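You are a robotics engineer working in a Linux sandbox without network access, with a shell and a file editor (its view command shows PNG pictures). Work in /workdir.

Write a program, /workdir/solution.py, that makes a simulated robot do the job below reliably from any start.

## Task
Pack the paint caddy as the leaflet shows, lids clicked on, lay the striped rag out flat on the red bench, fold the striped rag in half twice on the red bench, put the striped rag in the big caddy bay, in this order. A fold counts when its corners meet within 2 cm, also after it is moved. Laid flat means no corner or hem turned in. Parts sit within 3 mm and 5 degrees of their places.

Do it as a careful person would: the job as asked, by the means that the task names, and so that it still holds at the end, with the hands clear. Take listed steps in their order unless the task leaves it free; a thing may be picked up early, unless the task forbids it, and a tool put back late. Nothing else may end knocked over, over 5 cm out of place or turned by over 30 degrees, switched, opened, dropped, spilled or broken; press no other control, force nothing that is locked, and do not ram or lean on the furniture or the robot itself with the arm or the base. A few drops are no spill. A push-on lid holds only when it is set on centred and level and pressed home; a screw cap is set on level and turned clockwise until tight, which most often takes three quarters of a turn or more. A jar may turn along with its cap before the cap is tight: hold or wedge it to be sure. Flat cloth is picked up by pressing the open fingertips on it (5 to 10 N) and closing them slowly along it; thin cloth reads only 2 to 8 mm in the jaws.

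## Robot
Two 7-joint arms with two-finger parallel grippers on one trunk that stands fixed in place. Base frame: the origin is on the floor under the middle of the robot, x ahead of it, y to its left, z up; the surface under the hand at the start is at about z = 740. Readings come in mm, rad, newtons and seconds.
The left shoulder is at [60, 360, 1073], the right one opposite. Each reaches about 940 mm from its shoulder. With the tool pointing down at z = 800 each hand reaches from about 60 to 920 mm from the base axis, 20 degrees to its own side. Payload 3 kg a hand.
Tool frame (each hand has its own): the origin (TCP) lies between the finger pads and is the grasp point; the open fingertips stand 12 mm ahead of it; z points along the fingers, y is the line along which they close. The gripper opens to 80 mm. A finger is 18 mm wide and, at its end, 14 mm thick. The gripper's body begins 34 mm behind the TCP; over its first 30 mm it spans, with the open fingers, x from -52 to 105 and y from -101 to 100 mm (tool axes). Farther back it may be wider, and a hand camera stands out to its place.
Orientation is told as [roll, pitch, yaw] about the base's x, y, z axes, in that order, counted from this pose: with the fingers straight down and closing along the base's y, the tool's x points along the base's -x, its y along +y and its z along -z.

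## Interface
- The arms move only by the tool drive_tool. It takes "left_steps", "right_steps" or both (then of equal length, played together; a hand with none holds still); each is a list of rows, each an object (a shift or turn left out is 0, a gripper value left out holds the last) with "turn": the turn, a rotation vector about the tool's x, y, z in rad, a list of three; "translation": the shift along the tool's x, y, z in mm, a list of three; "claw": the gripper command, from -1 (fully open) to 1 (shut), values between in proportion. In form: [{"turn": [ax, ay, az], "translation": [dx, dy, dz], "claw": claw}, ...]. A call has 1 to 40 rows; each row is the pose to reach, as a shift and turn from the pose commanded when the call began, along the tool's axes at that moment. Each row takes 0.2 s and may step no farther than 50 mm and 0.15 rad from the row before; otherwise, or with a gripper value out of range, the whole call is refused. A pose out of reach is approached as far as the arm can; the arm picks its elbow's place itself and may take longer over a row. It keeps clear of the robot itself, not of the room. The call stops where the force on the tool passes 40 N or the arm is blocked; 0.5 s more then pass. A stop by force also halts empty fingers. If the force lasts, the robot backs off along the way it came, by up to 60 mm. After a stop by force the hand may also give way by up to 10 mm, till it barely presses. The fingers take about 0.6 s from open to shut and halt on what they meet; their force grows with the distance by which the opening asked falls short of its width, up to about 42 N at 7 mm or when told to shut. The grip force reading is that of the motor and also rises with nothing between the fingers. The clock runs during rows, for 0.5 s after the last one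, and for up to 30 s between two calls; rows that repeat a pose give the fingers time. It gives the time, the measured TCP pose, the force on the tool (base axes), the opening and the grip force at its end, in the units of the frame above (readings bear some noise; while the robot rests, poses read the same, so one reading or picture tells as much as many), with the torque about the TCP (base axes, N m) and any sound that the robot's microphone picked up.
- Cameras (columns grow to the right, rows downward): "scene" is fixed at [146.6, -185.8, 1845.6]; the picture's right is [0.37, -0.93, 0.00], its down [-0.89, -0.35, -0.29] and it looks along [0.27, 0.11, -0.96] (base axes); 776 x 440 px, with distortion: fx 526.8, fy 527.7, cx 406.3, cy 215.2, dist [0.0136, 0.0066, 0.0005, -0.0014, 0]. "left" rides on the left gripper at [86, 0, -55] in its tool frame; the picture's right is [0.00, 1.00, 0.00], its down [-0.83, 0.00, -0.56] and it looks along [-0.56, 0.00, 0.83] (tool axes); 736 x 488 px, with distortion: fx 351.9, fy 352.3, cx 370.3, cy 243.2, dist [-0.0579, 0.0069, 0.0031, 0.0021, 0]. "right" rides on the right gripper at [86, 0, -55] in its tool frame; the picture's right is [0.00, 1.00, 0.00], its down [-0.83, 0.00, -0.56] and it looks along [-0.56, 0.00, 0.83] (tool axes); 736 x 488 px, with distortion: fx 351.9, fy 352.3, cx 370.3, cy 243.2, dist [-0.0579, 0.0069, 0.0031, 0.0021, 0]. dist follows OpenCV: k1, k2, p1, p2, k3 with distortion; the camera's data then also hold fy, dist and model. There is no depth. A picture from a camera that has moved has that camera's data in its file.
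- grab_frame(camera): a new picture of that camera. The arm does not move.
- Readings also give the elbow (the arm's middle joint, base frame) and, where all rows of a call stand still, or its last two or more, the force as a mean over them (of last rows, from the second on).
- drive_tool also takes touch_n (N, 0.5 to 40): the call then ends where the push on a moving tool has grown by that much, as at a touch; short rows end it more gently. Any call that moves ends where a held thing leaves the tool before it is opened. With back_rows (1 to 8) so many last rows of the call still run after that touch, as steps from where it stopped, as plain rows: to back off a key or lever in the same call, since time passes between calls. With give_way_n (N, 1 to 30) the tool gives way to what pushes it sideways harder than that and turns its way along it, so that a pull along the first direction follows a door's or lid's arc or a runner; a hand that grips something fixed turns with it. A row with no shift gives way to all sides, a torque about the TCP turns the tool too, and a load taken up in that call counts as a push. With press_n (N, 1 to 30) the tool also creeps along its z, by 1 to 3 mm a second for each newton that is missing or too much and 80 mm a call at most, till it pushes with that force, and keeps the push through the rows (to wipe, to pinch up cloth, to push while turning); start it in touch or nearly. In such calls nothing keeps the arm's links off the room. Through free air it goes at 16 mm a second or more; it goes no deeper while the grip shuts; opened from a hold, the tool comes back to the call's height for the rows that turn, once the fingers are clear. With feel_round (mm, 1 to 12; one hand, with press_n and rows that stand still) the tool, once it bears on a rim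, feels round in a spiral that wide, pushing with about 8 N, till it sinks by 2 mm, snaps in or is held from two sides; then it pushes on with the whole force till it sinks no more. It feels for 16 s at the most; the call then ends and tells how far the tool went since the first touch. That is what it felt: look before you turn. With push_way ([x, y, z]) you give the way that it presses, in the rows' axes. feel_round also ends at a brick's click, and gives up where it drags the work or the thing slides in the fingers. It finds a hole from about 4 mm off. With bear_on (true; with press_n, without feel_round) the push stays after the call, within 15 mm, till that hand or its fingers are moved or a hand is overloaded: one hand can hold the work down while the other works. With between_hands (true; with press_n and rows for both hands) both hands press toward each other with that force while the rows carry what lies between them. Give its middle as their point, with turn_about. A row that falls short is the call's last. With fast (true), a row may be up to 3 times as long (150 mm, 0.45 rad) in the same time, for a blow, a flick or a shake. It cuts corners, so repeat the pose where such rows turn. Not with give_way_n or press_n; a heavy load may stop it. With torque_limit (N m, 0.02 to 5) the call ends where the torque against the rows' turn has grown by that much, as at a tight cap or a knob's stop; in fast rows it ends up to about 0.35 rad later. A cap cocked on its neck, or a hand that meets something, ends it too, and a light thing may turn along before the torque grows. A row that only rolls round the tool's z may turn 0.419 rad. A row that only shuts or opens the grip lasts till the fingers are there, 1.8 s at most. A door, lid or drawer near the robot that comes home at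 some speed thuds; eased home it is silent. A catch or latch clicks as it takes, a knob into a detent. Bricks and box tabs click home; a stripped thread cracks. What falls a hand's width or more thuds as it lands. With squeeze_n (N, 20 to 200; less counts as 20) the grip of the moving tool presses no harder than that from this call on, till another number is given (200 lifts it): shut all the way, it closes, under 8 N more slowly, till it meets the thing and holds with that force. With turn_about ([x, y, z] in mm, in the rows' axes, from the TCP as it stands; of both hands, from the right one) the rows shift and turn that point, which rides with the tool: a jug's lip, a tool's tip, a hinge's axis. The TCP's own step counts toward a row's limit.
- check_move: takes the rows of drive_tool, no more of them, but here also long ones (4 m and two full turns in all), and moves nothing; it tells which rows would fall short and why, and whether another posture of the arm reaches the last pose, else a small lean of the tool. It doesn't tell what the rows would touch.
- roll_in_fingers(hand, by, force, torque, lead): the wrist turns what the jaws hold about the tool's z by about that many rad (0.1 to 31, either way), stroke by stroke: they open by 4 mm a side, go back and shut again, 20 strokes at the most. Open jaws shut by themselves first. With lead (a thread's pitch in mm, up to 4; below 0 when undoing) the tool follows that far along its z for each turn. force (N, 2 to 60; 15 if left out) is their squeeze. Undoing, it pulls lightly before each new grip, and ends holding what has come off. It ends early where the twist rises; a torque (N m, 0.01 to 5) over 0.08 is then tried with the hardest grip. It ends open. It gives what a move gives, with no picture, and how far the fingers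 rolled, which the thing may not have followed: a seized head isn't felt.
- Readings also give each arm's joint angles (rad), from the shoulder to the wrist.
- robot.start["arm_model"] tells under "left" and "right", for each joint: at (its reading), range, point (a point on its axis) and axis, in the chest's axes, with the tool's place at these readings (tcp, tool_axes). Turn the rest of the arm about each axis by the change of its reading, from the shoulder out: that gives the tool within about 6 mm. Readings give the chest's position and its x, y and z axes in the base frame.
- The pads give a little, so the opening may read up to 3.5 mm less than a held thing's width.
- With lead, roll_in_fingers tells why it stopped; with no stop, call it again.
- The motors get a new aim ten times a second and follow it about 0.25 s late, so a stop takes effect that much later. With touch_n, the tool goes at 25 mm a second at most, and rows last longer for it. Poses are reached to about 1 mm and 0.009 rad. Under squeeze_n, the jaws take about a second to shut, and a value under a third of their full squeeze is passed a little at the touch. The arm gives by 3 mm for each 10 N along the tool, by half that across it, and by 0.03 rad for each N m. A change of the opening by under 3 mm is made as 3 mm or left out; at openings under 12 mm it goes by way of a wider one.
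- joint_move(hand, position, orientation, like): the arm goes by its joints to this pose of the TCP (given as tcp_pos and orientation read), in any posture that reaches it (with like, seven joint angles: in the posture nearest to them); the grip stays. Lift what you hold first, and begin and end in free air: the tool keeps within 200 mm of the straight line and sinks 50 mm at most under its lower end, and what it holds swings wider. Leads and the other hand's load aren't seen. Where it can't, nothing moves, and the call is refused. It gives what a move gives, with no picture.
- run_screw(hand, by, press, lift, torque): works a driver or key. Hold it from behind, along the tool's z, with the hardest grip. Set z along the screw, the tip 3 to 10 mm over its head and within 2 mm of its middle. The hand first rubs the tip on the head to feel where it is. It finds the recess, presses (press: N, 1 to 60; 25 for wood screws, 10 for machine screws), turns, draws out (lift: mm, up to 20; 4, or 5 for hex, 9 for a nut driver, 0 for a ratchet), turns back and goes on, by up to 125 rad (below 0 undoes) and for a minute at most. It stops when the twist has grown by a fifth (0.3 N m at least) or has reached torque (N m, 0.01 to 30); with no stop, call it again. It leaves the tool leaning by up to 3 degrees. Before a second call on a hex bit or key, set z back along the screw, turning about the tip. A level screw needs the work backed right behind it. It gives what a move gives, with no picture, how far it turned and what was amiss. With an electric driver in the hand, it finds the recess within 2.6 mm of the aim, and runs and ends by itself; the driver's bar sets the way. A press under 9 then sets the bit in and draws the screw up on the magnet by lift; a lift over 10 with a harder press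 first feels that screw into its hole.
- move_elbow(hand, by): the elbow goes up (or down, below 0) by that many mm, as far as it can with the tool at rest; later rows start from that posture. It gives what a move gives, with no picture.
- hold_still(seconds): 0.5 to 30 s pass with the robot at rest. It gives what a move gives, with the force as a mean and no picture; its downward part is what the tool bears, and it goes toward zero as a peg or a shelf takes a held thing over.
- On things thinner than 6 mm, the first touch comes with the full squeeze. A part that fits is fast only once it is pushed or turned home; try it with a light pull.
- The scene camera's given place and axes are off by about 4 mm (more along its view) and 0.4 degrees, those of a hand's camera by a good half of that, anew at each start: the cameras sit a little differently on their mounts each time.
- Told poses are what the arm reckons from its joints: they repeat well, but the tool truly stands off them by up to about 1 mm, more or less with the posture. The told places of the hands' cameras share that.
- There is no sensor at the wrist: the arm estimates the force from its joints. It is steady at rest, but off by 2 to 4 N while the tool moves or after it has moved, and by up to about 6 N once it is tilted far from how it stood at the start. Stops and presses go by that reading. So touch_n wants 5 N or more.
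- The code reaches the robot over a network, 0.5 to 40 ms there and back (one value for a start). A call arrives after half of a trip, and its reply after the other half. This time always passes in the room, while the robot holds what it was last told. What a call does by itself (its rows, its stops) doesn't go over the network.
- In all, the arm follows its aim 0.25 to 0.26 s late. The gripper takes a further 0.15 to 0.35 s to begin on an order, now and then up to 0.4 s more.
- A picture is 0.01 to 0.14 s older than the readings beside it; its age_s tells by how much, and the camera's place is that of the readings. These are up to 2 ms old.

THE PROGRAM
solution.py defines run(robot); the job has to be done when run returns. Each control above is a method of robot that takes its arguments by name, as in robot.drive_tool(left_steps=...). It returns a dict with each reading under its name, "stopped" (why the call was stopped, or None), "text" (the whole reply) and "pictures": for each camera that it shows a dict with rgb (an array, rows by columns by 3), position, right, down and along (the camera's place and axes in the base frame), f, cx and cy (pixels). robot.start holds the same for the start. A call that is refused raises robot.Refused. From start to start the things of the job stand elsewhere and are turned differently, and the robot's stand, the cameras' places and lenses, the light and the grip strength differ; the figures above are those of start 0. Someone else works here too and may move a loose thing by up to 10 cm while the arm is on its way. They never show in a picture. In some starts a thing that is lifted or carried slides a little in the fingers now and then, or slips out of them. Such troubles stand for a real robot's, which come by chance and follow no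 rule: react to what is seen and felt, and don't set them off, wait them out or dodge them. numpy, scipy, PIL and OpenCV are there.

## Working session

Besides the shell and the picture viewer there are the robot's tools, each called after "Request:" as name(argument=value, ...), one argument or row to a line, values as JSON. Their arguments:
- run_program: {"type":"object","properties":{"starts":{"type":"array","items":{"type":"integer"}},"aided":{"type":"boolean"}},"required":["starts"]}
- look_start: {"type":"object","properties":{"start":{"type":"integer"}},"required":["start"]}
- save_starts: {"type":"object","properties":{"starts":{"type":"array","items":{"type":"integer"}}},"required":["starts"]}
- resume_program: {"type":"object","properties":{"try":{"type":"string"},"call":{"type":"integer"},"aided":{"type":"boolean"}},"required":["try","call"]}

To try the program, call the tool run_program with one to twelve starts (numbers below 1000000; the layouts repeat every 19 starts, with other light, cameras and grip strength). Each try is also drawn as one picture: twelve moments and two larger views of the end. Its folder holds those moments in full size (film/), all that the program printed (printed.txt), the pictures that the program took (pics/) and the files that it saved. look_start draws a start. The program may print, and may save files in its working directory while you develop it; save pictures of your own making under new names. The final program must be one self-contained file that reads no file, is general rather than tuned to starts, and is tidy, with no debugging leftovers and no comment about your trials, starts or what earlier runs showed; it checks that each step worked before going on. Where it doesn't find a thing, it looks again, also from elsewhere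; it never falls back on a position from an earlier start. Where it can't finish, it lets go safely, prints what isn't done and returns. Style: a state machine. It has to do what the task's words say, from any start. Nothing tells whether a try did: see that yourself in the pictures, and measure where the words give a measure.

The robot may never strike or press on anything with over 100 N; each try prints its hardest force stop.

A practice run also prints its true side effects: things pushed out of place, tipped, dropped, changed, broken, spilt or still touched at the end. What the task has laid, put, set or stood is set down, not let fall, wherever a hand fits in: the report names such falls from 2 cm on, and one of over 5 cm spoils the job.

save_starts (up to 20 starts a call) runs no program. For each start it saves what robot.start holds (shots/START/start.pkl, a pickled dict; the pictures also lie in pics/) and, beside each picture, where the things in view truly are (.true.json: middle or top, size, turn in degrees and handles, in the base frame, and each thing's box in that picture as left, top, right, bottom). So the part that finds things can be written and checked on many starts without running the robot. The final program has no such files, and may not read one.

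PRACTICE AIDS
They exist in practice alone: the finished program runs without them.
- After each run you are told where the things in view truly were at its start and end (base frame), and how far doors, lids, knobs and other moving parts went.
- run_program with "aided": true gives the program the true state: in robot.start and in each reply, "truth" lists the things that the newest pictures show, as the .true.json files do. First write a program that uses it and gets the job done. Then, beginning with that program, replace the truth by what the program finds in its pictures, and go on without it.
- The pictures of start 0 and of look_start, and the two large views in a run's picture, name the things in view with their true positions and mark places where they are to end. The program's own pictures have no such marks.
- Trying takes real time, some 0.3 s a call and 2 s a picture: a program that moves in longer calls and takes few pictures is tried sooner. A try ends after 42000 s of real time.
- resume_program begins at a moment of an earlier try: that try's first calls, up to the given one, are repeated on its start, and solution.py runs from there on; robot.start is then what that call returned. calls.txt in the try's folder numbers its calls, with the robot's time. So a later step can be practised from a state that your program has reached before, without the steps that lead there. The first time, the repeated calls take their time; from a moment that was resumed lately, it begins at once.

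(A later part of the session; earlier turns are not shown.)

```bash
cd /workdir; for d in data/062_start*; do echo "${d: -3}"; grep -E "^(QUAD [12]|TRUE [12]|RAG (bay|staged|taken|curled|uncurled))" $d/printed.txt | cut -c1-170; done
```

```text
211
QUAD 1 True [[298.0, 295.0], [212.0, 217.0]] [1.0, 2.0, 3.0, 5.0] 1.002 [17.0, 13.0, 20.0, 17.0]  lifts 4
TRUE 1 [[618, 252, 743], [345, 279, 751], [344, 292, 741], [630, 243, 749]] xy 290 3d 290 0.51 756.0
QUAD 2 True [[151.0, 151.0], [221.0, 221.0]] [6.0, 4.0, 4.0, 3.0] 1.0 [23.0, 17.0, 18.0, 16.0] 9.6 lifts 5
TRUE 2 [[352, 293, 746], [348, 282, 744], [351, 292, 741], [357, 292, 748]] xy 13 3d 14 0.26 759.0
RAG curled [[0, 106, 6], [-2, 95, 4], [-1, 105, 1], [5, 107, 8]] 0.26 19.0 w [80.2, 80.2] # 381
RAG uncurled [[1, 107, 3], [0, 94, 3], [0, 105, 1], [11, 107, 5]] 0.27 18.0 w [0.0, 80.2] # 392
QUAD 2 True [[152.0, 150.0], [222.0, 223.0]] [6.0, 3.0, 3.0, 6.0] 0.998 [24.0, 14.0, 17.0, 14.0] 12.7 lifts 5
TRUE 2 [[353, 293, 743], [349, 281, 743], [352, 292, 741], [363, 291, 745]] xy 17 3d 17 0.27 758.0
RAG staged [[-540, -116, 3], [-527, -120, 3], [-539, -117, 1], [-538, -106, 5]] 0.27 18.0 w [79.4, 80.2] # 394
QUAD 2 True [[150.0, 152.0], [222.0, 223.0]] [5.0, 2.0, 3.0, 6.0] 0.999 [20.0, 14.0, 14.0, 17.0] 14.7 lifts 5
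TRUE 2 [[573, 208, 743], [560, 209, 743], [571, 209, 741], [573, 198, 745]] xy 17 3d 17 0.26 758.0
RAG staged [[-456, 104, 3], [-457, 91, 3], [-457, 102, 1], [-446, 104, 5]] 0.26 18.0 w [79.4, 80.2] # 401
RAG taken -91/9 [[-450, 105, 3], [-452, 92, 3], [-451, 104, 1], [-440, 105, 5]] 0.25 24.0 w [79.4, 5.7] # 423
QUAD 2 False [[157.0, 134.0], [219.0, 219.0]] [5.0, 8.0, 5.0, 10.0] 0.992 [16.0, 14.0, 16.0, 30.0]  lifts 5
TRUE 2 [[505, -84, 806], [490, -86, 798], [497, -83, 800], [513, -85, 802]] xy 23 3d 23 0.24 806.0
QUAD 2 False [[152.0, 148.0], [218.0, 224.0]] [6.0, 6.0, 2.0, 6.0] 0.998 [23.0, 15.0, 17.0, 23.0] 19.3 lifts 5
TRUE 2 [[573, -106, 749], [557, -102, 750], [564, -100, 747], [575, -116, 750]] xy 23 3d 23 0.27 762.0
QUAD 1 True [[297.0, 296.0], [217.0, 216.0]] [2.0, 1.0, 1.0, 4.0] 1.003 [16.0, 13.0, 14.0, 18.0]  lifts 12
TRUE 1 [[651, 238, 745], [368, 274, 755], [370, 282, 741], [659, 234, 749]] xy 294 3d 294 0.51 755.0
QUAD 2 True [[153.0, 151.0], [223.0, 219.0]] [1.0, 4.0, 3.0, 6.0] 0.998 [12.0, 16.0, 16.0, 23.0] 10.3 lifts 13
TRUE 2 [[376, 282, 745], [368, 276, 744], [373, 281, 741], [381, 282, 747]] xy 14 3d 15 0.26 758.0
RAG curled [[1, 108, 5], [-6, 101, 4], [-2, 107, 1], [6, 109, 7]] 0.26 18.0 w [79.8, 80.2] # 664
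RAG uncurled [[5, 109, 5], [-3, 101, 4], [2, 107, 1], [9, 110, 6]] 0.26 18.0 w [0.0, 80.2] # 675
QUAD 2 True [[153.0, 150.0], [223.0, 221.0]] [1.0, 3.0, 4.0, 6.0] 0.998 [13.0, 14.0, 17.0, 23.0] 10.5 lifts 13
TRUE 2 [[380, 282, 745], [371, 276, 744], [377, 281, 741], [384, 282, 746]] xy 14 3d 14 0.26 758.0
RAG staged [[-529, -90, 5], [-523, -99, 4], [-528, -93, 1], [-529, -86, 6]] 0.26 18.0 w [79.4, 80.2] # 677
QUAD 2 True [[152.0, 150.0], [222.0, 220.0]] [1.0, 4.0, 2.0, 7.0] 1.003 [11.0, 14.0, 14.0, 24.0] 11.7 lifts 13
TRUE 2 [[573, 204, 745], [565, 210, 744], [571, 206, 741], [574, 199, 747]] xy 14 3d 15 0.26 759.0
RAG staged [[-453, 103, 5], [-459, 95, 4], [-455, 101, 1], [-448, 104, 7]] 0.26 19.0 w [79.4, 80.2] # 684
RAG taken -91/9 [[-450, 102, 5], [-457, 94, 5], [-453, 100, 1], [-444, 103, 7]] 0.25 24.0 w [79.4, 4.2] # 705
QUAD 2 False [[155.0, 136.0], [215.0, 221.0]] [10.0, 7.0, 5.0, 11.0] 0.986 [20.0, 16.0, 19.0, 35.0]  lifts 13
TRUE 2 [[508, -84, 804], [495, -84, 803], [500, -81, 799], [516, -84, 802]] xy 21 3d 21 0.24 804.0
QUAD 2 False [[150.0, 150.0], [218.0, 222.0]] [2.0, 6.0, 4.0, 8.0] 0.996 [19.0, 15.0, 17.0, 28.0] 18.2 lifts 13
TRUE 2 [[574, -110, 751], [565, -101, 752], [567, -104, 747], [576, -118, 752]] xy 20 3d 20 0.26 763.0
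213
QUAD 1 True [[299.0, 298.0], [221.0, 219.0]] [1.0, 2.0, 5.0, 1.0] 1.001 [13.0, 10.0, 23.0, 13.0]  lifts 5
TRUE 1 [[421, 272, 745], [707, 233, 744], [713, 227, 745], [421, 269, 741]] xy 295 3d 295 0.51 755.0
QUAD 2 True [[149.0, 161.0], [223.0, 217.0]] [8.0, 2.0, 5.0, 2.0] 0.995 [16.0, 13.0, 19.0, 13.0] 16.8 lifts 6
TRUE 2 [[411, 275, 743], [401, 276, 749], [416, 273, 746], [412, 272, 741]] xy 15 3d 16 0.27 760.0
RAG curled [[11, 108, 3], [1, 107, 9], [16, 106, 6], [12, 105, 1]] 0.27 20.0 w [79.9, 79.6] # 394
RAG uncurled [[9, 108, 3], [3, 109, 10], [15, 109, 8], [12, 106, 1]] 0.27 20.0 w [0.0, 79.6] # 405
QUAD 2 True [[150.0, 158.0], [222.0, 220.0]] [9.0, 3.0, 4.0, 2.0] 0.995 [16.0, 14.0, 20.0, 13.0] 13.6 lifts 6
TRUE 2 [[410, 276, 743], [404, 277, 750], [416, 276, 748], [412, 273, 741]] xy 12 3d 13 0.27 760.0
RAG staged [[-625, -158, 3], [-626, -164, 10], [-625, -152, 8], [-622, -156, 1]] 0.27 20.0 w [79.9, 79.6] # 411
QUAD 2 True [[154.0, 160.0], [222.0, 220.0]] [4.0, 2.0, 4.0, 3.0] 0.999 [13.0, 11.0, 20.0, 16.0] 15.5 lifts 6
TRUE 2 [[670, 105, 743], [669, 111, 751], [671, 99, 748], [666, 103, 741]] xy 12 3d 13 0.26 760.0
RAG staged [[-454, 103, 3], [-460, 102, 11], [-448, 104, 8], [-452, 99, 1]] 0.26 20.0 w [79.9, 79.6] # 418
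RAG taken -91/9 [[-449, 101, 3], [-454, 100, 11], [-441, 102, 8], [-447, 98, 1]] 0.26 24.0 w [79.9, 4.1] # 440
QUAD 2 False [[152.0, 157.0], [219.0, 213.0]] [12.0, 9.0, 6.0, 9.0] 0.987 [33.0, 15.0, 18.0, 23.0] 24.4 lifts 6
TRUE 2 [[560, -147, 771], [560, -144, 780], [573, -152, 783], [559, -153, 760]] xy 15 3d 27 0.24 792.0
QUAD 2 False [[154.0, 149.0], [214.0, 222.0]] [5.0, 7.0, 2.0, 8.0] 0.997 [21.0, 15.0, 16.0, 21.0] 18.2 lifts 6
TRUE 2 [[665, -205, 749], [666, -203, 758], [674, -218, 754], [664, -205, 747]] xy 17 3d 18 0.26 766.0
QUAD 1 True [[296.0, 291.0], [222.0, 212.0]] [2.0, 5.0, 2.0, 3.0] 1.002 [13.0, 13.0, 14.0, 14.0]  lifts 12
TRUE 1 [[722, 240, 741], [436, 273, 747], [441, 278, 754], [717, 244, 747]] xy 288 3d 288 0.5 759.0
QUAD 2 True [[153.0, 156.0], [220.0, 217.0]] [2.0, 1.0, 3.0, 2.0] 1.002 [13.0, 13.0, 16.0, 11.0] 12.2 lifts 13
TRUE 2 [[434, 274, 755], [430, 275, 742], [432, 279, 743], [430, 276, 756]] xy 5 3d 14 0.26 760.0
RAG curled [[11, 106, 15], [7, 107, 2], [8, 111, 3], [7, 108, 16]] 0.26 20.0 w [79.9, 79.6] # 643
RAG uncurled [[16, 107, 8], [8, 107, 1], [9, 111, 2], [6, 109, 13]] 0.26 16.0 w [0.0, 79.6] # 654
QUAD 2 True [[153.0, 156.0], [220.0, 217.0]] [2.0, 2.0, 3.0, 2.0] 1.002 [13.0, 16.0, 14.0, 13.0] 11.6 lifts 13
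TRUE 2 [[439, 274, 748], [431, 275, 741], [433, 279, 742], [429, 277, 753]] xy 10 3d 12 0.26 756.0
RAG staged [[-623, -128, 8], [-624, -136, 1], [-628, -134, 2], [-626, -138, 13]] 0.26 16.0 w [79.9, 79.6] # 656
QUAD 2 True [[153.0, 153.0], [220.0, 217.0]] [2.0, 2.0, 2.0, 2.0] 1.004 [10.0, 14.0, 16.0, 13.0] 12.2 lifts 13
TRUE 2 [[673, 95, 749], [672, 103, 742], [676, 102, 743], [673, 105, 753]] xy 10 3d 11 0.25 756.0
RAG staged [[-444, 107, 9], [-452, 106, 2], [-451, 110, 3], [-454, 107, 13]] 0.25 16.0 w [79.9, 79.6] # 663
RAG taken -90/9 [[-443, 103, 9], [-451, 102, 2], [-450, 106, 3], [-453, 103, 13]] 0.26 24.0 w [79.9, 3.7] # 684
QUAD 2 True [[152.0, 152.0], [215.0, 217.0]] [10.0, 8.0, 6.0, 3.0] 0.989 [24.0, 18.0, 20.0, 15.0] 15.7 lifts 13
TRUE 2 [[581, -159, 799], [573, -155, 779], [574, -151, 789], [575, -157, 804]] xy 11 3d 25 0.24 804.0
QUAD 2 True [[153.0, 148.0], [215.0, 219.0]] [4.0, 6.0, 3.0, 3.0] 0.998 [13.0, 15.0, 17.0, 17.0] 12.6 lifts 13
TRUE 2 [[673, -218, 759], [669, -208, 750], [672, -207, 752], [670, -212, 765]] xy 11 3d 16 0.25 767.0
RAG bay [[-132, 108, 19], [-142, 104, 10], [-143, 107, 12], [-138, 105, 25]] 0.25 27.0 w [79.9, 79.9] # 703
QUAD 1 True [[300.0, 294.0], [218.0, 221.0]] [2.0, 3.0, 1.0, 1.0] 1.003 [16.0, 13.0, 18.0, 16.0]  lifts 23
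TRUE 1 [[452, 246, 757], [724, 231, 742], [737, 227, 743], [447, 243, 751]] xy 290 3d 291 0.5 758.0
QUAD 2 False [[153.0, 153.0], [220.0, 238.0]] [15.0, 4.0, 3.0, 10.0] 0.991 [34.0, 16.0, 16.0, 30.0]  lifts 24
TRUE 2 [[446, 247, 750], [458, 263, 746], [469, 261, 748], [445, 244, 747]] xy 29 3d 29 0.26 760.0
RAG curled [[0, 101, 10], [9, 119, 6], [20, 118, 8], [-1, 98, 7]] 0.26 20.0 w [79.9, 79.9] # 984
RAG uncurled [[3, 101, 9], [11, 119, 6], [23, 119, 6], [2, 98, 7]] 0.26 20.0 w [0.0, 79.9] # 995
QUAD 2 False [[153.0, 152.0], [221.0, 238.0]] [15.0, 3.0, 3.0, 9.0] 0.991 [34.0, 16.0, 19.0, 29.0]  lifts 24
TRUE 2 [[449, 247, 749], [460, 263, 746], [472, 261, 746], [448, 244, 747]] xy 29 3d 29 0.26 760.0
214
QUAD 1 True [[299.0, 299.0], [220.0, 220.0]] [2.0, 3.0, 1.0, 2.0] 1.003 [16.0, 16.0, 13.0, 16.0]  lifts 13
TRUE 1 [[758, 206, 741], [465, 214, 741], [464, 221, 748], [755, 208, 749]] xy 294 3d 294 0.5 754.0
QUAD 2 False [[149.0, 151.0], [213.0, 230.0]] [1.0, 6.0, 1.0, 14.0] 0.994 [14.0, 17.0, 16.0, 44.0] 30.9 lifts 14
TRUE 2 [[433, 219, 773], [406, 202, 741], [405, 208, 745], [408, 194, 762]] xy 35 3d 45 0.26 773.0
RAG curled [[32, 106, 33], [2, 94, 1], [2, 101, 5], [3, 86, 22]] 0.26 33.0 w [79.6, 79.6] # 711
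RAG uncurled [[21, 109, 11], [1, 95, 1], [2, 102, 2], [4, 87, 20]] 0.26 26.0 w [0.0, 79.6] # 722
QUAD 2 False [[151.0, 153.0], [215.0, 227.0]] [2.0, 6.0, 2.0, 11.0] 0.995 [14.0, 18.0, 16.0, 34.0] 28.0 lifts 14
TRUE 2 [[422, 220, 751], [405, 202, 741], [404, 209, 742], [409, 195, 760]] xy 28 3d 30 0.26 766.0
QUAD 1 True [[300.0, 295.0], [222.0, 218.0]] [1.0, 3.0, 0.0, 1.0] 1.002 [14.0, 13.0, 10.0, 13.0]  lifts 21
TRUE 1 [[432, 250, 745], [718, 204, 744], [723, 211, 749], [435, 248, 746]] xy 294 3d 294 0.51 752.0
QUAD 2 False [[155.0, 160.0], [221.0, 216.0]] [3.0, 2.0, 4.0, 1.0] 0.999 [14.0, 17.0, 17.0, 10.0] 18.1 lifts 22
TRUE 2 [[430, 251, 743], [438, 245, 749], [423, 249, 757], [432, 250, 745]] xy 16 3d 17 0.26 761.0
RAG curled [[10, 106, 3], [19, 102, 9], [3, 103, 17], [12, 106, 5]] 0.26 21.0 w [80.1, 80.1] # 951
RAG uncurled [[13, 104, 3], [25, 101, 9], [5, 103, 14], [15, 103, 5]] 0.26 21.0 w [0.0, 80.1] # 962
QUAD 2 True [[155.0, 160.0], [222.0, 214.0]] [3.0, 2.0, 5.0, 1.0] 0.996 [13.0, 14.0, 20.0, 6.0] 17.7 lifts 22
TRUE 2 [[433, 248, 743], [444, 243, 749], [425, 248, 754], [435, 247, 745]] xy 20 3d 20 0.26 761.0
RAG staged [[-545, -136, 3], [-540, -125, 9], [-545, -144, 14], [-544, -134, 5]] 0.26 21.0 w [80.1, 80.1] # 964
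QUAD 2 True [[155.0, 157.0], [221.0, 215.0]] [4.0, 2.0, 5.0, 1.0] 0.999 [16.0, 16.0, 18.0, 6.0] 17.4 lifts 22
TRUE 2 [[667, 153, 743], [664, 141, 749], [667, 161, 754], [667, 151, 744]] xy 20 3d 21 0.25 761.0
RAG staged [[-452, 99, 3], [-440, 96, 9], [-460, 99, 14], [-450, 99, 4]] 0.25 21.0 w [80.1, 80.1] # 971
RAG taken -0/9 [[-448, 101, 3], [-430, 97, 9], [-450, 98, 17], [-445, 101, 6]] 0.25 26.0 w [80.1, 3.7] # 982
QUAD 2 False [[146.0, 150.0], [217.0, 216.0]] [1.0, 3.0, 4.0, 1.0] 1.002 [15.0, 19.0, 21.0, 13.0] 18.0 lifts 22
TRUE 2 [[663, -162, 751], [661, -179, 755], [663, -163, 764], [664, -165, 753]] xy 17 3d 18 0.25 767.0
216
QUAD 1 True [[299.0, 294.0], [219.0, 216.0]] [1.0, 2.0, 1.0, 4.0] 1.003 [18.0, 13.0, 13.0, 18.0]  lifts 5
TRUE 1 [[706, 250, 749], [415, 277, 744], [416, 280, 741], [703, 248, 742]] xy 292 3d 292 0.5 752.0
QUAD 2 False [[155.0, 164.0], [224.0, 215.0]] [4.0, 2.0, 4.0, 2.0] 0.998 [18.0, 13.0, 16.0, 18.0] 20.7 lifts 6
TRUE 2 [[402, 283, 748], [413, 278, 742], [414, 280, 741], [417, 278, 755]] xy 16 3d 17 0.27 760.0
RAG curled [[4, 107, 8], [15, 103, 2], [16, 105, 1], [19, 104, 15]] 0.27 20.0 w [80.0, 80.0] # 444
RAG uncurled [[6, 107, 6], [16, 102, 3], [17, 105, 1], [21, 105, 15]] 0.27 20.0 w [0.0, 80.0] # 455
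QUAD 2 True [[157.0, 159.0], [225.0, 213.0]] [4.0, 2.0, 3.0, 0.0] 0.998 [14.0, 14.0, 17.0, 10.0] 13.8 lifts 6
TRUE 2 [[404, 283, 746], [414, 277, 743], [415, 280, 741], [419, 279, 755]] xy 16 3d 18 0.27 760.0
RAG staged [[-532, -159, 6], [-526, -149, 3], [-529, -148, 1], [-528, -144, 15]] 0.27 20.0 w [80.0, 80.0] # 461
QUAD 2 True [[157.0, 160.0], [226.0, 215.0]] [5.0, 3.0, 2.0, 0.0] 0.997 [17.0, 16.0, 16.0, 10.0] 16.1 lifts 6
TRUE 2 [[664, 215, 746], [660, 205, 743], [662, 205, 741], [663, 200, 755]] xy 15 3d 18 0.26 760.0
RAG staged [[-464, 101, 6], [-454, 97, 3], [-454, 99, 1], [-449, 100, 15]] 0.26 20.0 w [80.0, 80.0] # 468
RAG taken -0/21 [[-453, 94, 6], [-440, 88, 2], [-440, 91, 1], [-438, 92, 14]] 0.24 41.0 w [80.0, 8.1] # 523
QUAD 2 False [[155.0, 156.0], [217.0, 216.0]] [6.0, 1.0, 0.0, 2.0] 0.997 [21.0, 14.0, 16.0, 13.0] 21.5 lifts 6
TRUE 2 [[665, -120, 754], [659, -133, 749], [660, -131, 747], [660, -139, 760]] xy 20 3d 21 0.26 774.0
QUAD 2 False [[153.0, 163.0], [218.0, 216.0]] [5.0, 2.0, 2.0, 2.0] 0.999 [21.0, 16.0, 15.0, 13.0] 25.2 lifts 6
TRUE 2 [[674, -104, 753], [669, -117, 749], [670, -115, 747], [671, -123, 760]] xy 19 3d 20 0.26 770.0
QUAD 1 True [[301.0, 292.0], [217.0, 218.0]] [3.0, 4.0, 1.0, 5.0] 1.003 [14.0, 13.0, 17.0, 26.0]  lifts 16
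TRUE 1 [[444, 290, 745], [710, 234, 757], [717, 235, 743], [435, 280, 752]] xy 286 3d 286 0.5 758.0
QUAD 2 False [[156.0, 160.0], [224.0, 229.0]] [12.0, 7.0, 4.0, 8.0] 0.986 [14.0, 17.0, 14.0, 19.0] 31.9 lifts 17
TRUE 2 [[429, 286, 741], [424, 294, 741], [440, 285, 750], [422, 278, 747]] xy 19 3d 20 0.27 762.0
RAG curled [[9, 101, 1], [3, 108, 1], [20, 102, 10], [3, 92, 7]] 0.27 22.0 w [80.0, 79.7] # 803
RAG uncurled [[7, 101, 2], [5, 109, 1], [22, 103, 11], [2, 92, 5]] 0.27 22.0 w [0.0, 79.7] # 814
QUAD 2 False [[158.0, 158.0], [224.0, 231.0]] [14.0, 6.0, 5.0, 8.0] 0.986 [14.0, 16.0, 19.0, 16.0] 34.1 lifts 17
TRUE 2 [[427, 286, 742], [427, 295, 741], [442, 286, 751], [421, 278, 745]] xy 22 3d 23 0.27 762.0
217
QUAD 1 True [[300.0, 295.0], [218.0, 218.0]] [2.0, 3.0, 1.0, 2.0] 1.001 [16.0, 16.0, 10.0, 16.0]  lifts 4
TRUE 1 [[489, 311, 746], [776, 283, 755], [780, 288, 745], [486, 308, 741]] xy 295 3d 295 0.51 755.0
QUAD 1 False [[297.0, 294.0], [223.0, 217.0]] [3.0, 6.0, 14.0, 4.0] 0.999 [14.0, 20.0, 30.0, 24.0]  lifts 18
TRUE 1 [[494, 351, 741], [757, 304, 749], [774, 285, 747], [484, 339, 741]] xy 295 3d 295 0.5 757.0
QUAD 1 True [[299.0, 293.0], [219.0, 219.0]] [4.0, 3.0, 2.0, 2.0] 1.0 [16.0, 16.0, 18.0, 16.0]  lifts 23
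TRUE 1 [[771, 287, 747], [480, 312, 741], [482, 313, 742], [764, 278, 763]] xy 292 3d 292 0.51 763.0
218
QUAD 1 False [[299.0, 303.0], [215.0, 223.0]] [1.0, 3.0, 3.0, 11.0] 1.0 [12.0, 16.0, 23.0, 32.0]  lifts 5
TRUE 1 [[688, 209, 747], [404, 260, 749], [422, 276, 748], [700, 200, 743]] xy 302 3d 302 0.51 756.0
219
QUAD 1 True [[297.0, 301.0], [216.0, 219.0]] [1.0, 2.0, 0.0, 2.0] 1.001 [16.0, 18.0, 13.0, 13.0]  lifts 6
TRUE 1 [[422, 263, 750], [714, 268, 751], [719, 270, 745], [426, 262, 741]] xy 297 3d 297 0.5 754.0
QUAD 2 False [[159.0, 162.0], [224.0, 215.0]] [4.0, 6.0, 5.0, 1.0] 0.998 [16.0, 13.0, 17.0, 10.0] 23.3 lifts 7
TRUE 2 [[413, 263, 742], [398, 261, 749], [407, 260, 749], [418, 263, 741]] xy 20 3d 22 0.27 760.0
RAG curled [[18, 106, 2], [3, 105, 9], [12, 104, 9], [23, 106, 1]] 0.27 20.0 w [80.0, 80.0] # 434
RAG uncurled [[18, 106, 2], [1, 106, 6], [15, 106, 5], [22, 105, 1]] 0.27 20.0 w [0.0, 80.0] # 445
QUAD 2 False [[159.0, 164.0], [224.0, 216.0]] [4.0, 6.0, 4.0, 2.0] 0.997 [18.0, 18.0, 18.0, 10.0] 21.2 lifts 7
TRUE 2 [[413, 263, 742], [396, 261, 746], [410, 262, 745], [417, 262, 741]] xy 21 3d 22 0.27 760.0
QUAD 1 True [[299.0, 292.0], [219.0, 216.0]] [3.0, 2.0, 3.0, 2.0] 1.004 [16.0, 13.0, 18.0, 24.0]  lifts 12
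TRUE 1 [[688, 251, 744], [410, 269, 747], [396, 263, 741], [689, 248, 743]] xy 293 3d 293 0.51 754.0
QUAD 2 False [[154.0, 160.0], [218.0, 216.0]] [5.0, 1.0, 2.0, 5.0] 1.002 [13.0, 16.0, 14.0, 16.0] 21.7 lifts 13
TRUE 2 [[380, 265, 746], [402, 271, 746], [389, 266, 741], [397, 257, 750]] xy 23 3d 23 0.26 762.0
RAG curled [[3, 102, 6], [24, 111, 6], [11, 105, 1], [21, 97, 10]] 0.26 22.0 w [80.0, 79.8] # 623
RAG uncurled [[5, 102, 5], [25, 110, 6], [13, 106, 1], [22, 100, 9]] 0.26 22.0 w [0.0, 79.8] # 634
QUAD 2 False [[154.0, 158.0], [218.0, 216.0]] [5.0, 2.0, 3.0, 7.0] 1.001 [13.0, 16.0, 17.0, 17.0] 20.2 lifts 13
TRUE 2 [[382, 264, 745], [403, 270, 746], [391, 267, 741], [399, 260, 749]] xy 22 3d 22 0.26 762.0
220
QUAD 1 True [[300.0, 291.0], [218.0, 218.0]] [1.0, 1.0, 1.0, 1.0] 1.003 [14.0, 16.0, 14.0, 10.0]  lifts 16
TRUE 1 [[707, 214, 744], [420, 259, 741], [424, 258, 756], [706, 215, 753]] xy 291 3d 291 0.5 758.0
QUAD 2 False [[152.0, 154.0], [220.0, 220.0]] [4.0, 2.0, 2.0, 4.0] 0.999 [14.0, 16.0, 18.0, 17.0] 18.3 lifts 17
TRUE 2 [[439, 259, 749], [423, 260, 741], [427, 262, 742], [421, 264, 742]] xy 19 3d 20 0.27 758.0
RAG curled [[16, 106, 9], [1, 102, 1], [4, 105, 2], [-2, 105, 2]] 0.27 18.0 w [79.6, 80.1] # 687
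RAG uncurled [[21, 107, 8], [4, 103, 1], [6, 105, 2], [1, 105, 2]] 0.26 18.0 w [0.0, 80.1] # 698
QUAD 2 False [[152.0, 154.0], [220.0, 220.0]] [2.0, 2.0, 3.0, 6.0] 0.998 [14.0, 13.0, 15.0, 21.0] 19.2 lifts 17
TRUE 2 [[444, 259, 748], [426, 260, 741], [429, 261, 742], [424, 263, 742]] xy 20 3d 21 0.26 758.0
222
QUAD 1 True [[298.0, 299.0], [222.0, 218.0]] [3.0, 6.0, 4.0, 5.0] 1.002 [18.0, 16.0, 21.0, 24.0]  lifts 6
TRUE 1 [[436, 321, 744], [730, 293, 741], [722, 297, 755], [432, 316, 742]] xy 299 3d 299 0.51 758.0
QUAD 2 True [[152.0, 155.0], [222.0, 216.0]] [3.0, 4.0, 3.0, 3.0] 1.003 [13.0, 13.0, 16.0, 17.0] 10.4 lifts 7
TRUE 2 [[441, 323, 741], [435, 316, 758], [427, 323, 741], [435, 319, 741]] xy 14 3d 20 0.26 761.0
RAG curled [[13, 108, 1], [8, 101, 18], [0, 106, 1], [8, 104, 1]] 0.26 21.0 w [80.1, 80.1] # 448
RAG uncurled [[15, 108, 1], [8, 102, 14], [5, 105, 1], [9, 104, 1]] 0.26 20.0 w [0.0, 80.1] # 459
QUAD 2 True [[153.0, 155.0], [223.0, 216.0]] [0.0, 4.0, 2.0, 4.0] 1.0 [16.0, 13.0, 13.0, 20.0] 9.1 lifts 7
TRUE 2 [[442, 322, 741], [435, 317, 754], [432, 321, 741], [436, 319, 741]] xy 10 3d 16 0.26 760.0
RAG staged [[-520, -125, 1], [-515, -132, 14], [-519, -135, 1], [-517, -131, 1]] 0.26 20.0 w [80.1, 80.1] # 461
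QUAD 2 True [[154.0, 154.0], [222.0, 216.0]] [1.0, 5.0, 1.0, 5.0] 1.001 [11.0, 13.0, 14.0, 24.0] 9.5 lifts 7
TRUE 2 [[672, 245, 742], [665, 250, 755], [669, 255, 741], [667, 251, 741]] xy 10 3d 16 0.26 760.0
RAG staged [[-444, 105, 2], [-449, 98, 15], [-454, 102, 1], [-450, 100, 1]] 0.26 20.0 w [80.1, 80.1] # 468
RAG taken -0/9 [[-442, 107, 2], [-445, 101, 15], [-450, 104, 2], [-448, 103, 1]] 0.25 23.0 w [80.1, 4.2] # 479
QUAD 2 True [[152.0, 150.0], [217.0, 217.0]] [0.0, 3.0, 1.0, 3.0] 1.002 [13.0, 13.0, 15.0, 17.0] 7.5 lifts 7
TRUE 2 [[673, -68, 747], [667, -64, 767], [670, -59, 748], [669, -63, 747]] xy 9 3d 21 0.26 767.0
RAG bay [[-131, 108, 7], [-135, 102, 27], [-140, 105, 8], [-136, 104, 7]] 0.26 27.0 w [80.1, 79.7] # 491
QUAD 1 True [[301.0, 292.0], [219.0, 218.0]] [2.0, 3.0, 1.0, 1.0] 1.001 [16.0, 16.0, 13.0, 13.0]  lifts 23
TRUE 1 [[715, 286, 748], [428, 301, 750], [424, 299, 741], [712, 283, 745]] xy 291 3d 291 0.5 753.0
QUAD 2 True [[155.0, 153.0], [225.0, 215.0]] [3.0, 2.0, 1.0, 2.0] 1.001 [13.0, 16.0, 16.0, 13.0] 10.8 lifts 24
TRUE 2 [[406, 300, 745], [415, 300, 742], [412, 297, 741], [416, 298, 746]] xy 10 3d 10 0.26 763.0
RAG curled [[0, 105, 5], [9, 106, 2], [6, 103, 1], [10, 104, 6]] 0.26 23.0 w [80.1, 80.1] # 906
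RAG uncurled [[3, 106, 7], [12, 106, 2], [9, 104, 1], [15, 105, 6]] 0.26 22.0 w [0.0, 80.1] # 917
QUAD 2 True [[155.0, 152.0], [226.0, 217.0]] [2.0, 2.0, 2.0, 2.0] 1.0 [13.0, 16.0, 17.0, 13.0] 10.1 lifts 24
TRUE 2 [[409, 300, 747], [418, 300, 742], [415, 298, 741], [421, 299, 746]] xy 12 3d 12 0.26 762.0
RAG staged [[-498, -158, 7], [-498, -149, 2], [-496, -152, 1], [-497, -146, 6]] 0.26 22.0 w [79.4, 80.1] # 919
QUAD 2 True [[157.0, 153.0], [225.0, 217.0]] [3.0, 4.0, 1.0, 3.0] 0.998 [11.0, 14.0, 16.0, 13.0] 11.6 lifts 24
TRUE 2 [[667, 257, 748], [667, 248, 742], [665, 251, 741], [667, 245, 746]] xy 12 3d 12 0.26 762.0
RAG staged [[-456, 100, 8], [-447, 100, 2], [-450, 98, 1], [-444, 100, 6]] 0.26 22.0 w [79.4, 80.1] # 926
RAG taken -0/9 [[-458, 102, 8], [-450, 103, 2], [-453, 101, 1], [-446, 102, 6]] 0.26 24.0 w [79.4, 5.4] # 937
QUAD 2 True [[153.0, 147.0], [217.0, 218.0]] [2.0, 2.0, 2.0, 2.0] 1.001 [14.0, 13.0, 17.0, 15.0] 11.9 lifts 24
TRUE 2 [[661, -57, 755], [661, -59, 748], [659, -58, 747], [662, -69, 753]] xy 12 3d 13 0.25 769.0
RAG bay [[-142, 95, 15], [-140, 95, 8], [-141, 93, 7], [-130, 96, 13]] 0.25 29.0 w [79.4, 80.1] # 949
223
QUAD 1 False [[300.0, 301.0], [223.0, 217.0]] [3.0, 5.0, 4.0, 2.0] 1.001 [16.0, 13.0, 20.0, 16.0]  lifts 6
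TRUE 1 [[694, 198, 753], [403, 226, 753], [410, 232, 742], [699, 193, 747]] xy 298 3d 298 0.51 755.0
224
QUAD 1 True [[291.0, 300.0], [215.0, 219.0]] [8.0, 4.0, 3.0, 8.0] 0.995 [17.0, 12.0, 22.0, 22.0]  lifts 8
TRUE 1 [[730, 298, 747], [462, 342, 758], [460, 349, 741], [736, 288, 753]] xy 283 3d 283 0.5 759.0
QUAD 2 False [[142.0, 160.0], [220.0, 226.0]] [2.0, 6.0, 2.0, 9.0] 0.992 [13.0, 13.0, 16.0, 13.0] 25.0 lifts 9
TRUE 2 [[441, 361, 745], [436, 344, 744], [440, 349, 741], [455, 352, 745]] xy 21 3d 21 0.27 760.0
RAG curled [[10, 113, 5], [5, 96, 4], [9, 101, 1], [24, 105, 5]] 0.27 20.0 w [79.5, 80.0] # 553
RAG uncurled [[10, 112, 3], [6, 95, 3], [10, 101, 1], [26, 107, 4]] 0.27 20.0 w [0.0, 80.0] # 564
QUAD 2 False [[143.0, 159.0], [222.0, 226.0]] [2.0, 7.0, 2.0, 8.0] 0.991 [13.0, 16.0, 13.0, 10.0] 25.0 lifts 9
TRUE 2 [[441, 360, 743], [437, 343, 743], [441, 349, 741], [457, 354, 744]] xy 23 3d 23 0.27 760.0
QUAD 1 True [[298.0, 298.0], [220.0, 218.0]] [3.0, 2.0, 3.0, 3.0] 1.0 [16.0, 13.0, 18.0, 20.0]  lifts 22
TRUE 1 [[456, 322, 746], [748, 283, 741], [743, 286, 749], [453, 316, 746]] xy 297 3d 297 0.51 756.0
QUAD 2 False [[130.0, 166.0], [230.0, 216.0]] [2.0, 10.0, 1.0, 21.0] 0.971 [16.0, 16.0, 12.0, 16.0]  lifts 23
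TRUE 2 [[463, 323, 742], [476, 296, 751], [427, 307, 741], [459, 319, 742]] xy 50 3d 51 0.27 782.0
RAG curled [[33, 105, 2], [47, 78, 11], [-2, 88, 1], [30, 100, 2]] 0.27 42.0 w [80.0, 80.0] # 928
RAG uncurled [[32, 104, 2], [50, 81, 7], [-2, 88, 1], [30, 101, 3]] 0.27 41.0 w [0.0, 80.0] # 939
QUAD 2 False [[131.0, 164.0], [230.0, 214.0]] [1.0, 9.0, 2.0, 21.0] 0.974 [17.0, 19.0, 14.0, 13.0]  lifts 23
TRUE 2 [[462, 323, 742], [479, 299, 747], [427, 307, 741], [459, 320, 743]] xy 53 3d 53 0.27 781.0
225
QUAD 1 True [[299.0, 294.0], [220.0, 215.0]] [3.0, 2.0, 2.0, 1.0] 1.001 [16.0, 16.0, 13.0, 13.0]  lifts 13
TRUE 1 [[746, 170, 741], [452, 193, 747], [457, 199, 750], [741, 164, 750]] xy 295 3d 295 0.51 754.0
QUAD 2 True [[151.0, 153.0], [226.0, 216.0]] [0.0, 3.0, 2.0, 2.0] 1.001 [13.0, 14.0, 16.0, 26.0] 9.5 lifts 14
TRUE 2 [[448, 190, 757], [453, 195, 744], [455, 198, 745], [440, 189, 747]] xy 17 3d 18 0.25 761.0
RAG curled [[9, 103, 17], [13, 108, 4], [15, 112, 5], [1, 101, 7]] 0.25 21.0 w [80.0, 79.6] # 664
RAG uncurled [[11, 105, 13], [15, 110, 3], [17, 112, 4], [3, 102, 4]] 0.25 21.0 w [0.0, 79.6] # 675
QUAD 2 True [[150.0, 156.0], [224.0, 217.0]] [1.0, 2.0, 2.0, 7.0] 1.0 [16.0, 16.0, 16.0, 27.0] 13.0 lifts 14
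TRUE 2 [[450, 192, 753], [455, 196, 743], [457, 198, 744], [442, 190, 744]] xy 17 3d 17 0.25 761.0
RAG staged [[-595, -114, 13], [-599, -109, 3], [-601, -107, 4], [-593, -122, 4]] 0.25 21.0 w [80.0, 79.6] # 677
QUAD 2 True [[147.0, 156.0], [224.0, 219.0]] [1.0, 1.0, 3.0, 7.0] 1.003 [18.0, 14.0, 16.0, 27.0] 13.5 lifts 14
TRUE 2 [[668, 46, 753], [671, 43, 744], [675, 40, 745], [665, 54, 744]] xy 17 3d 17 0.25 761.0
RAG staged [[-448, 104, 13], [-445, 107, 4], [-442, 111, 5], [-456, 101, 4]] 0.25 21.0 w [80.0, 79.6] # 684
RAG taken -0/9 [[-445, 105, 12], [-444, 108, 4], [-441, 112, 5], [-453, 101, 5]] 0.24 26.0 w [80.0, 4.0] # 695
QUAD 2 True [[148.0, 147.0], [218.0, 220.0]] [1.0, 1.0, 1.0, 1.0] 1.005 [14.0, 13.0, 17.0, 20.0] 7.9 lifts 14
TRUE 2 [[668, -267, 762], [669, -269, 750], [673, -271, 751], [664, -261, 755]] xy 13 3d 14 0.25 766.0
QUAD 2 True [[149.0, 150.0], [219.0, 219.0]] [1.0, 1.0, 2.0, 2.0] 1.003 [14.0, 15.0, 17.0, 19.0] 9.1 lifts 14
TRUE 2 [[672, -259, 762], [673, -262, 750], [677, -264, 751], [668, -253, 755]] xy 14 3d 15 0.25 766.0
RAG bay [[-143, 107, 22], [-140, 108, 10], [-138, 112, 11], [-149, 103, 15]] 0.25 26.0 w [80.0, 80.0] # 714
QUAD 1 True [[298.0, 296.0], [218.0, 218.0]] [2.0, 3.0, 1.0, 6.0] 1.002 [16.0, 16.0, 13.0, 22.0]  lifts 23
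TRUE 1 [[730, 182, 754], [445, 212, 759], [451, 221, 751], [735, 179, 750]] xy 292 3d 292 0.51 759.0
QUAD 2 True [[151.0, 158.0], [223.0, 223.0]] [10.0, 1.0, 2.0, 8.0] 0.995 [16.0, 16.0, 16.0, 23.0] 15.5 lifts 24
TRUE 2 [[435, 222, 751], [434, 216, 746], [441, 222, 742], [440, 223, 748]] xy 9 3d 11 0.26 760.0
RAG curled [[6, 103, 11], [6, 97, 6], [12, 104, 2], [11, 104, 8]] 0.26 20.0 w [80.0, 80.0] # 961
RAG uncurled [[6, 104, 8], [8, 96, 5], [13, 104, 1], [15, 107, 4]] 0.26 20.0 w [0.0, 80.0] # 972
QUAD 2 True [[151.0, 158.0], [224.0, 223.0]] [9.0, 1.0, 2.0, 7.0] 0.995 [16.0, 14.0, 13.0, 20.0] 16.2 lifts 24
TRUE 2 [[435, 223, 748], [436, 215, 745], [442, 222, 741], [444, 225, 744]] xy 13 3d 13 0.26 760.0
RAG staged [[-626, -129, 8], [-618, -128, 5], [-625, -122, 1], [-628, -120, 4]] 0.26 20.0 w [80.0, 80.0] # 974
QUAD 2 True [[151.0, 158.0], [224.0, 224.0]] [9.0, 2.0, 2.0, 8.0] 0.996 [16.0, 18.0, 16.0, 18.0] 16.6 lifts 24
TRUE 2 [[666, 55, 748], [658, 54, 745], [666, 48, 742], [669, 48, 745]] xy 13 3d 13 0.26 760.0
RAG staged [[-457, 101, 8], [-456, 93, 5], [-450, 101, 2], [-450, 104, 5]] 0.26 20.0 w [80.0, 80.0] # 981
RAG taken -0/9 [[-453, 101, 8], [-452, 94, 6], [-447, 101, 2], [-445, 105, 5]] 0.25 23.0 w [80.0, 4.9] # 992
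QUAD 2 True [[148.0, 151.0], [221.0, 223.0]] [8.0, 1.0, 2.0, 5.0] 0.999 [15.0, 15.0, 17.0, 21.0] 14.2 lifts 24
TRUE 2 [[674, -262, 755], [666, -261, 752], [672, -266, 748], [676, -265, 754]] xy 11 3d 11 0.26 769.0
RAG bay [[-141, 109, 15], [-142, 101, 12], [-137, 107, 8], [-138, 111, 14]] 0.26 29.0 w [80.0, 79.4] # 1004
```

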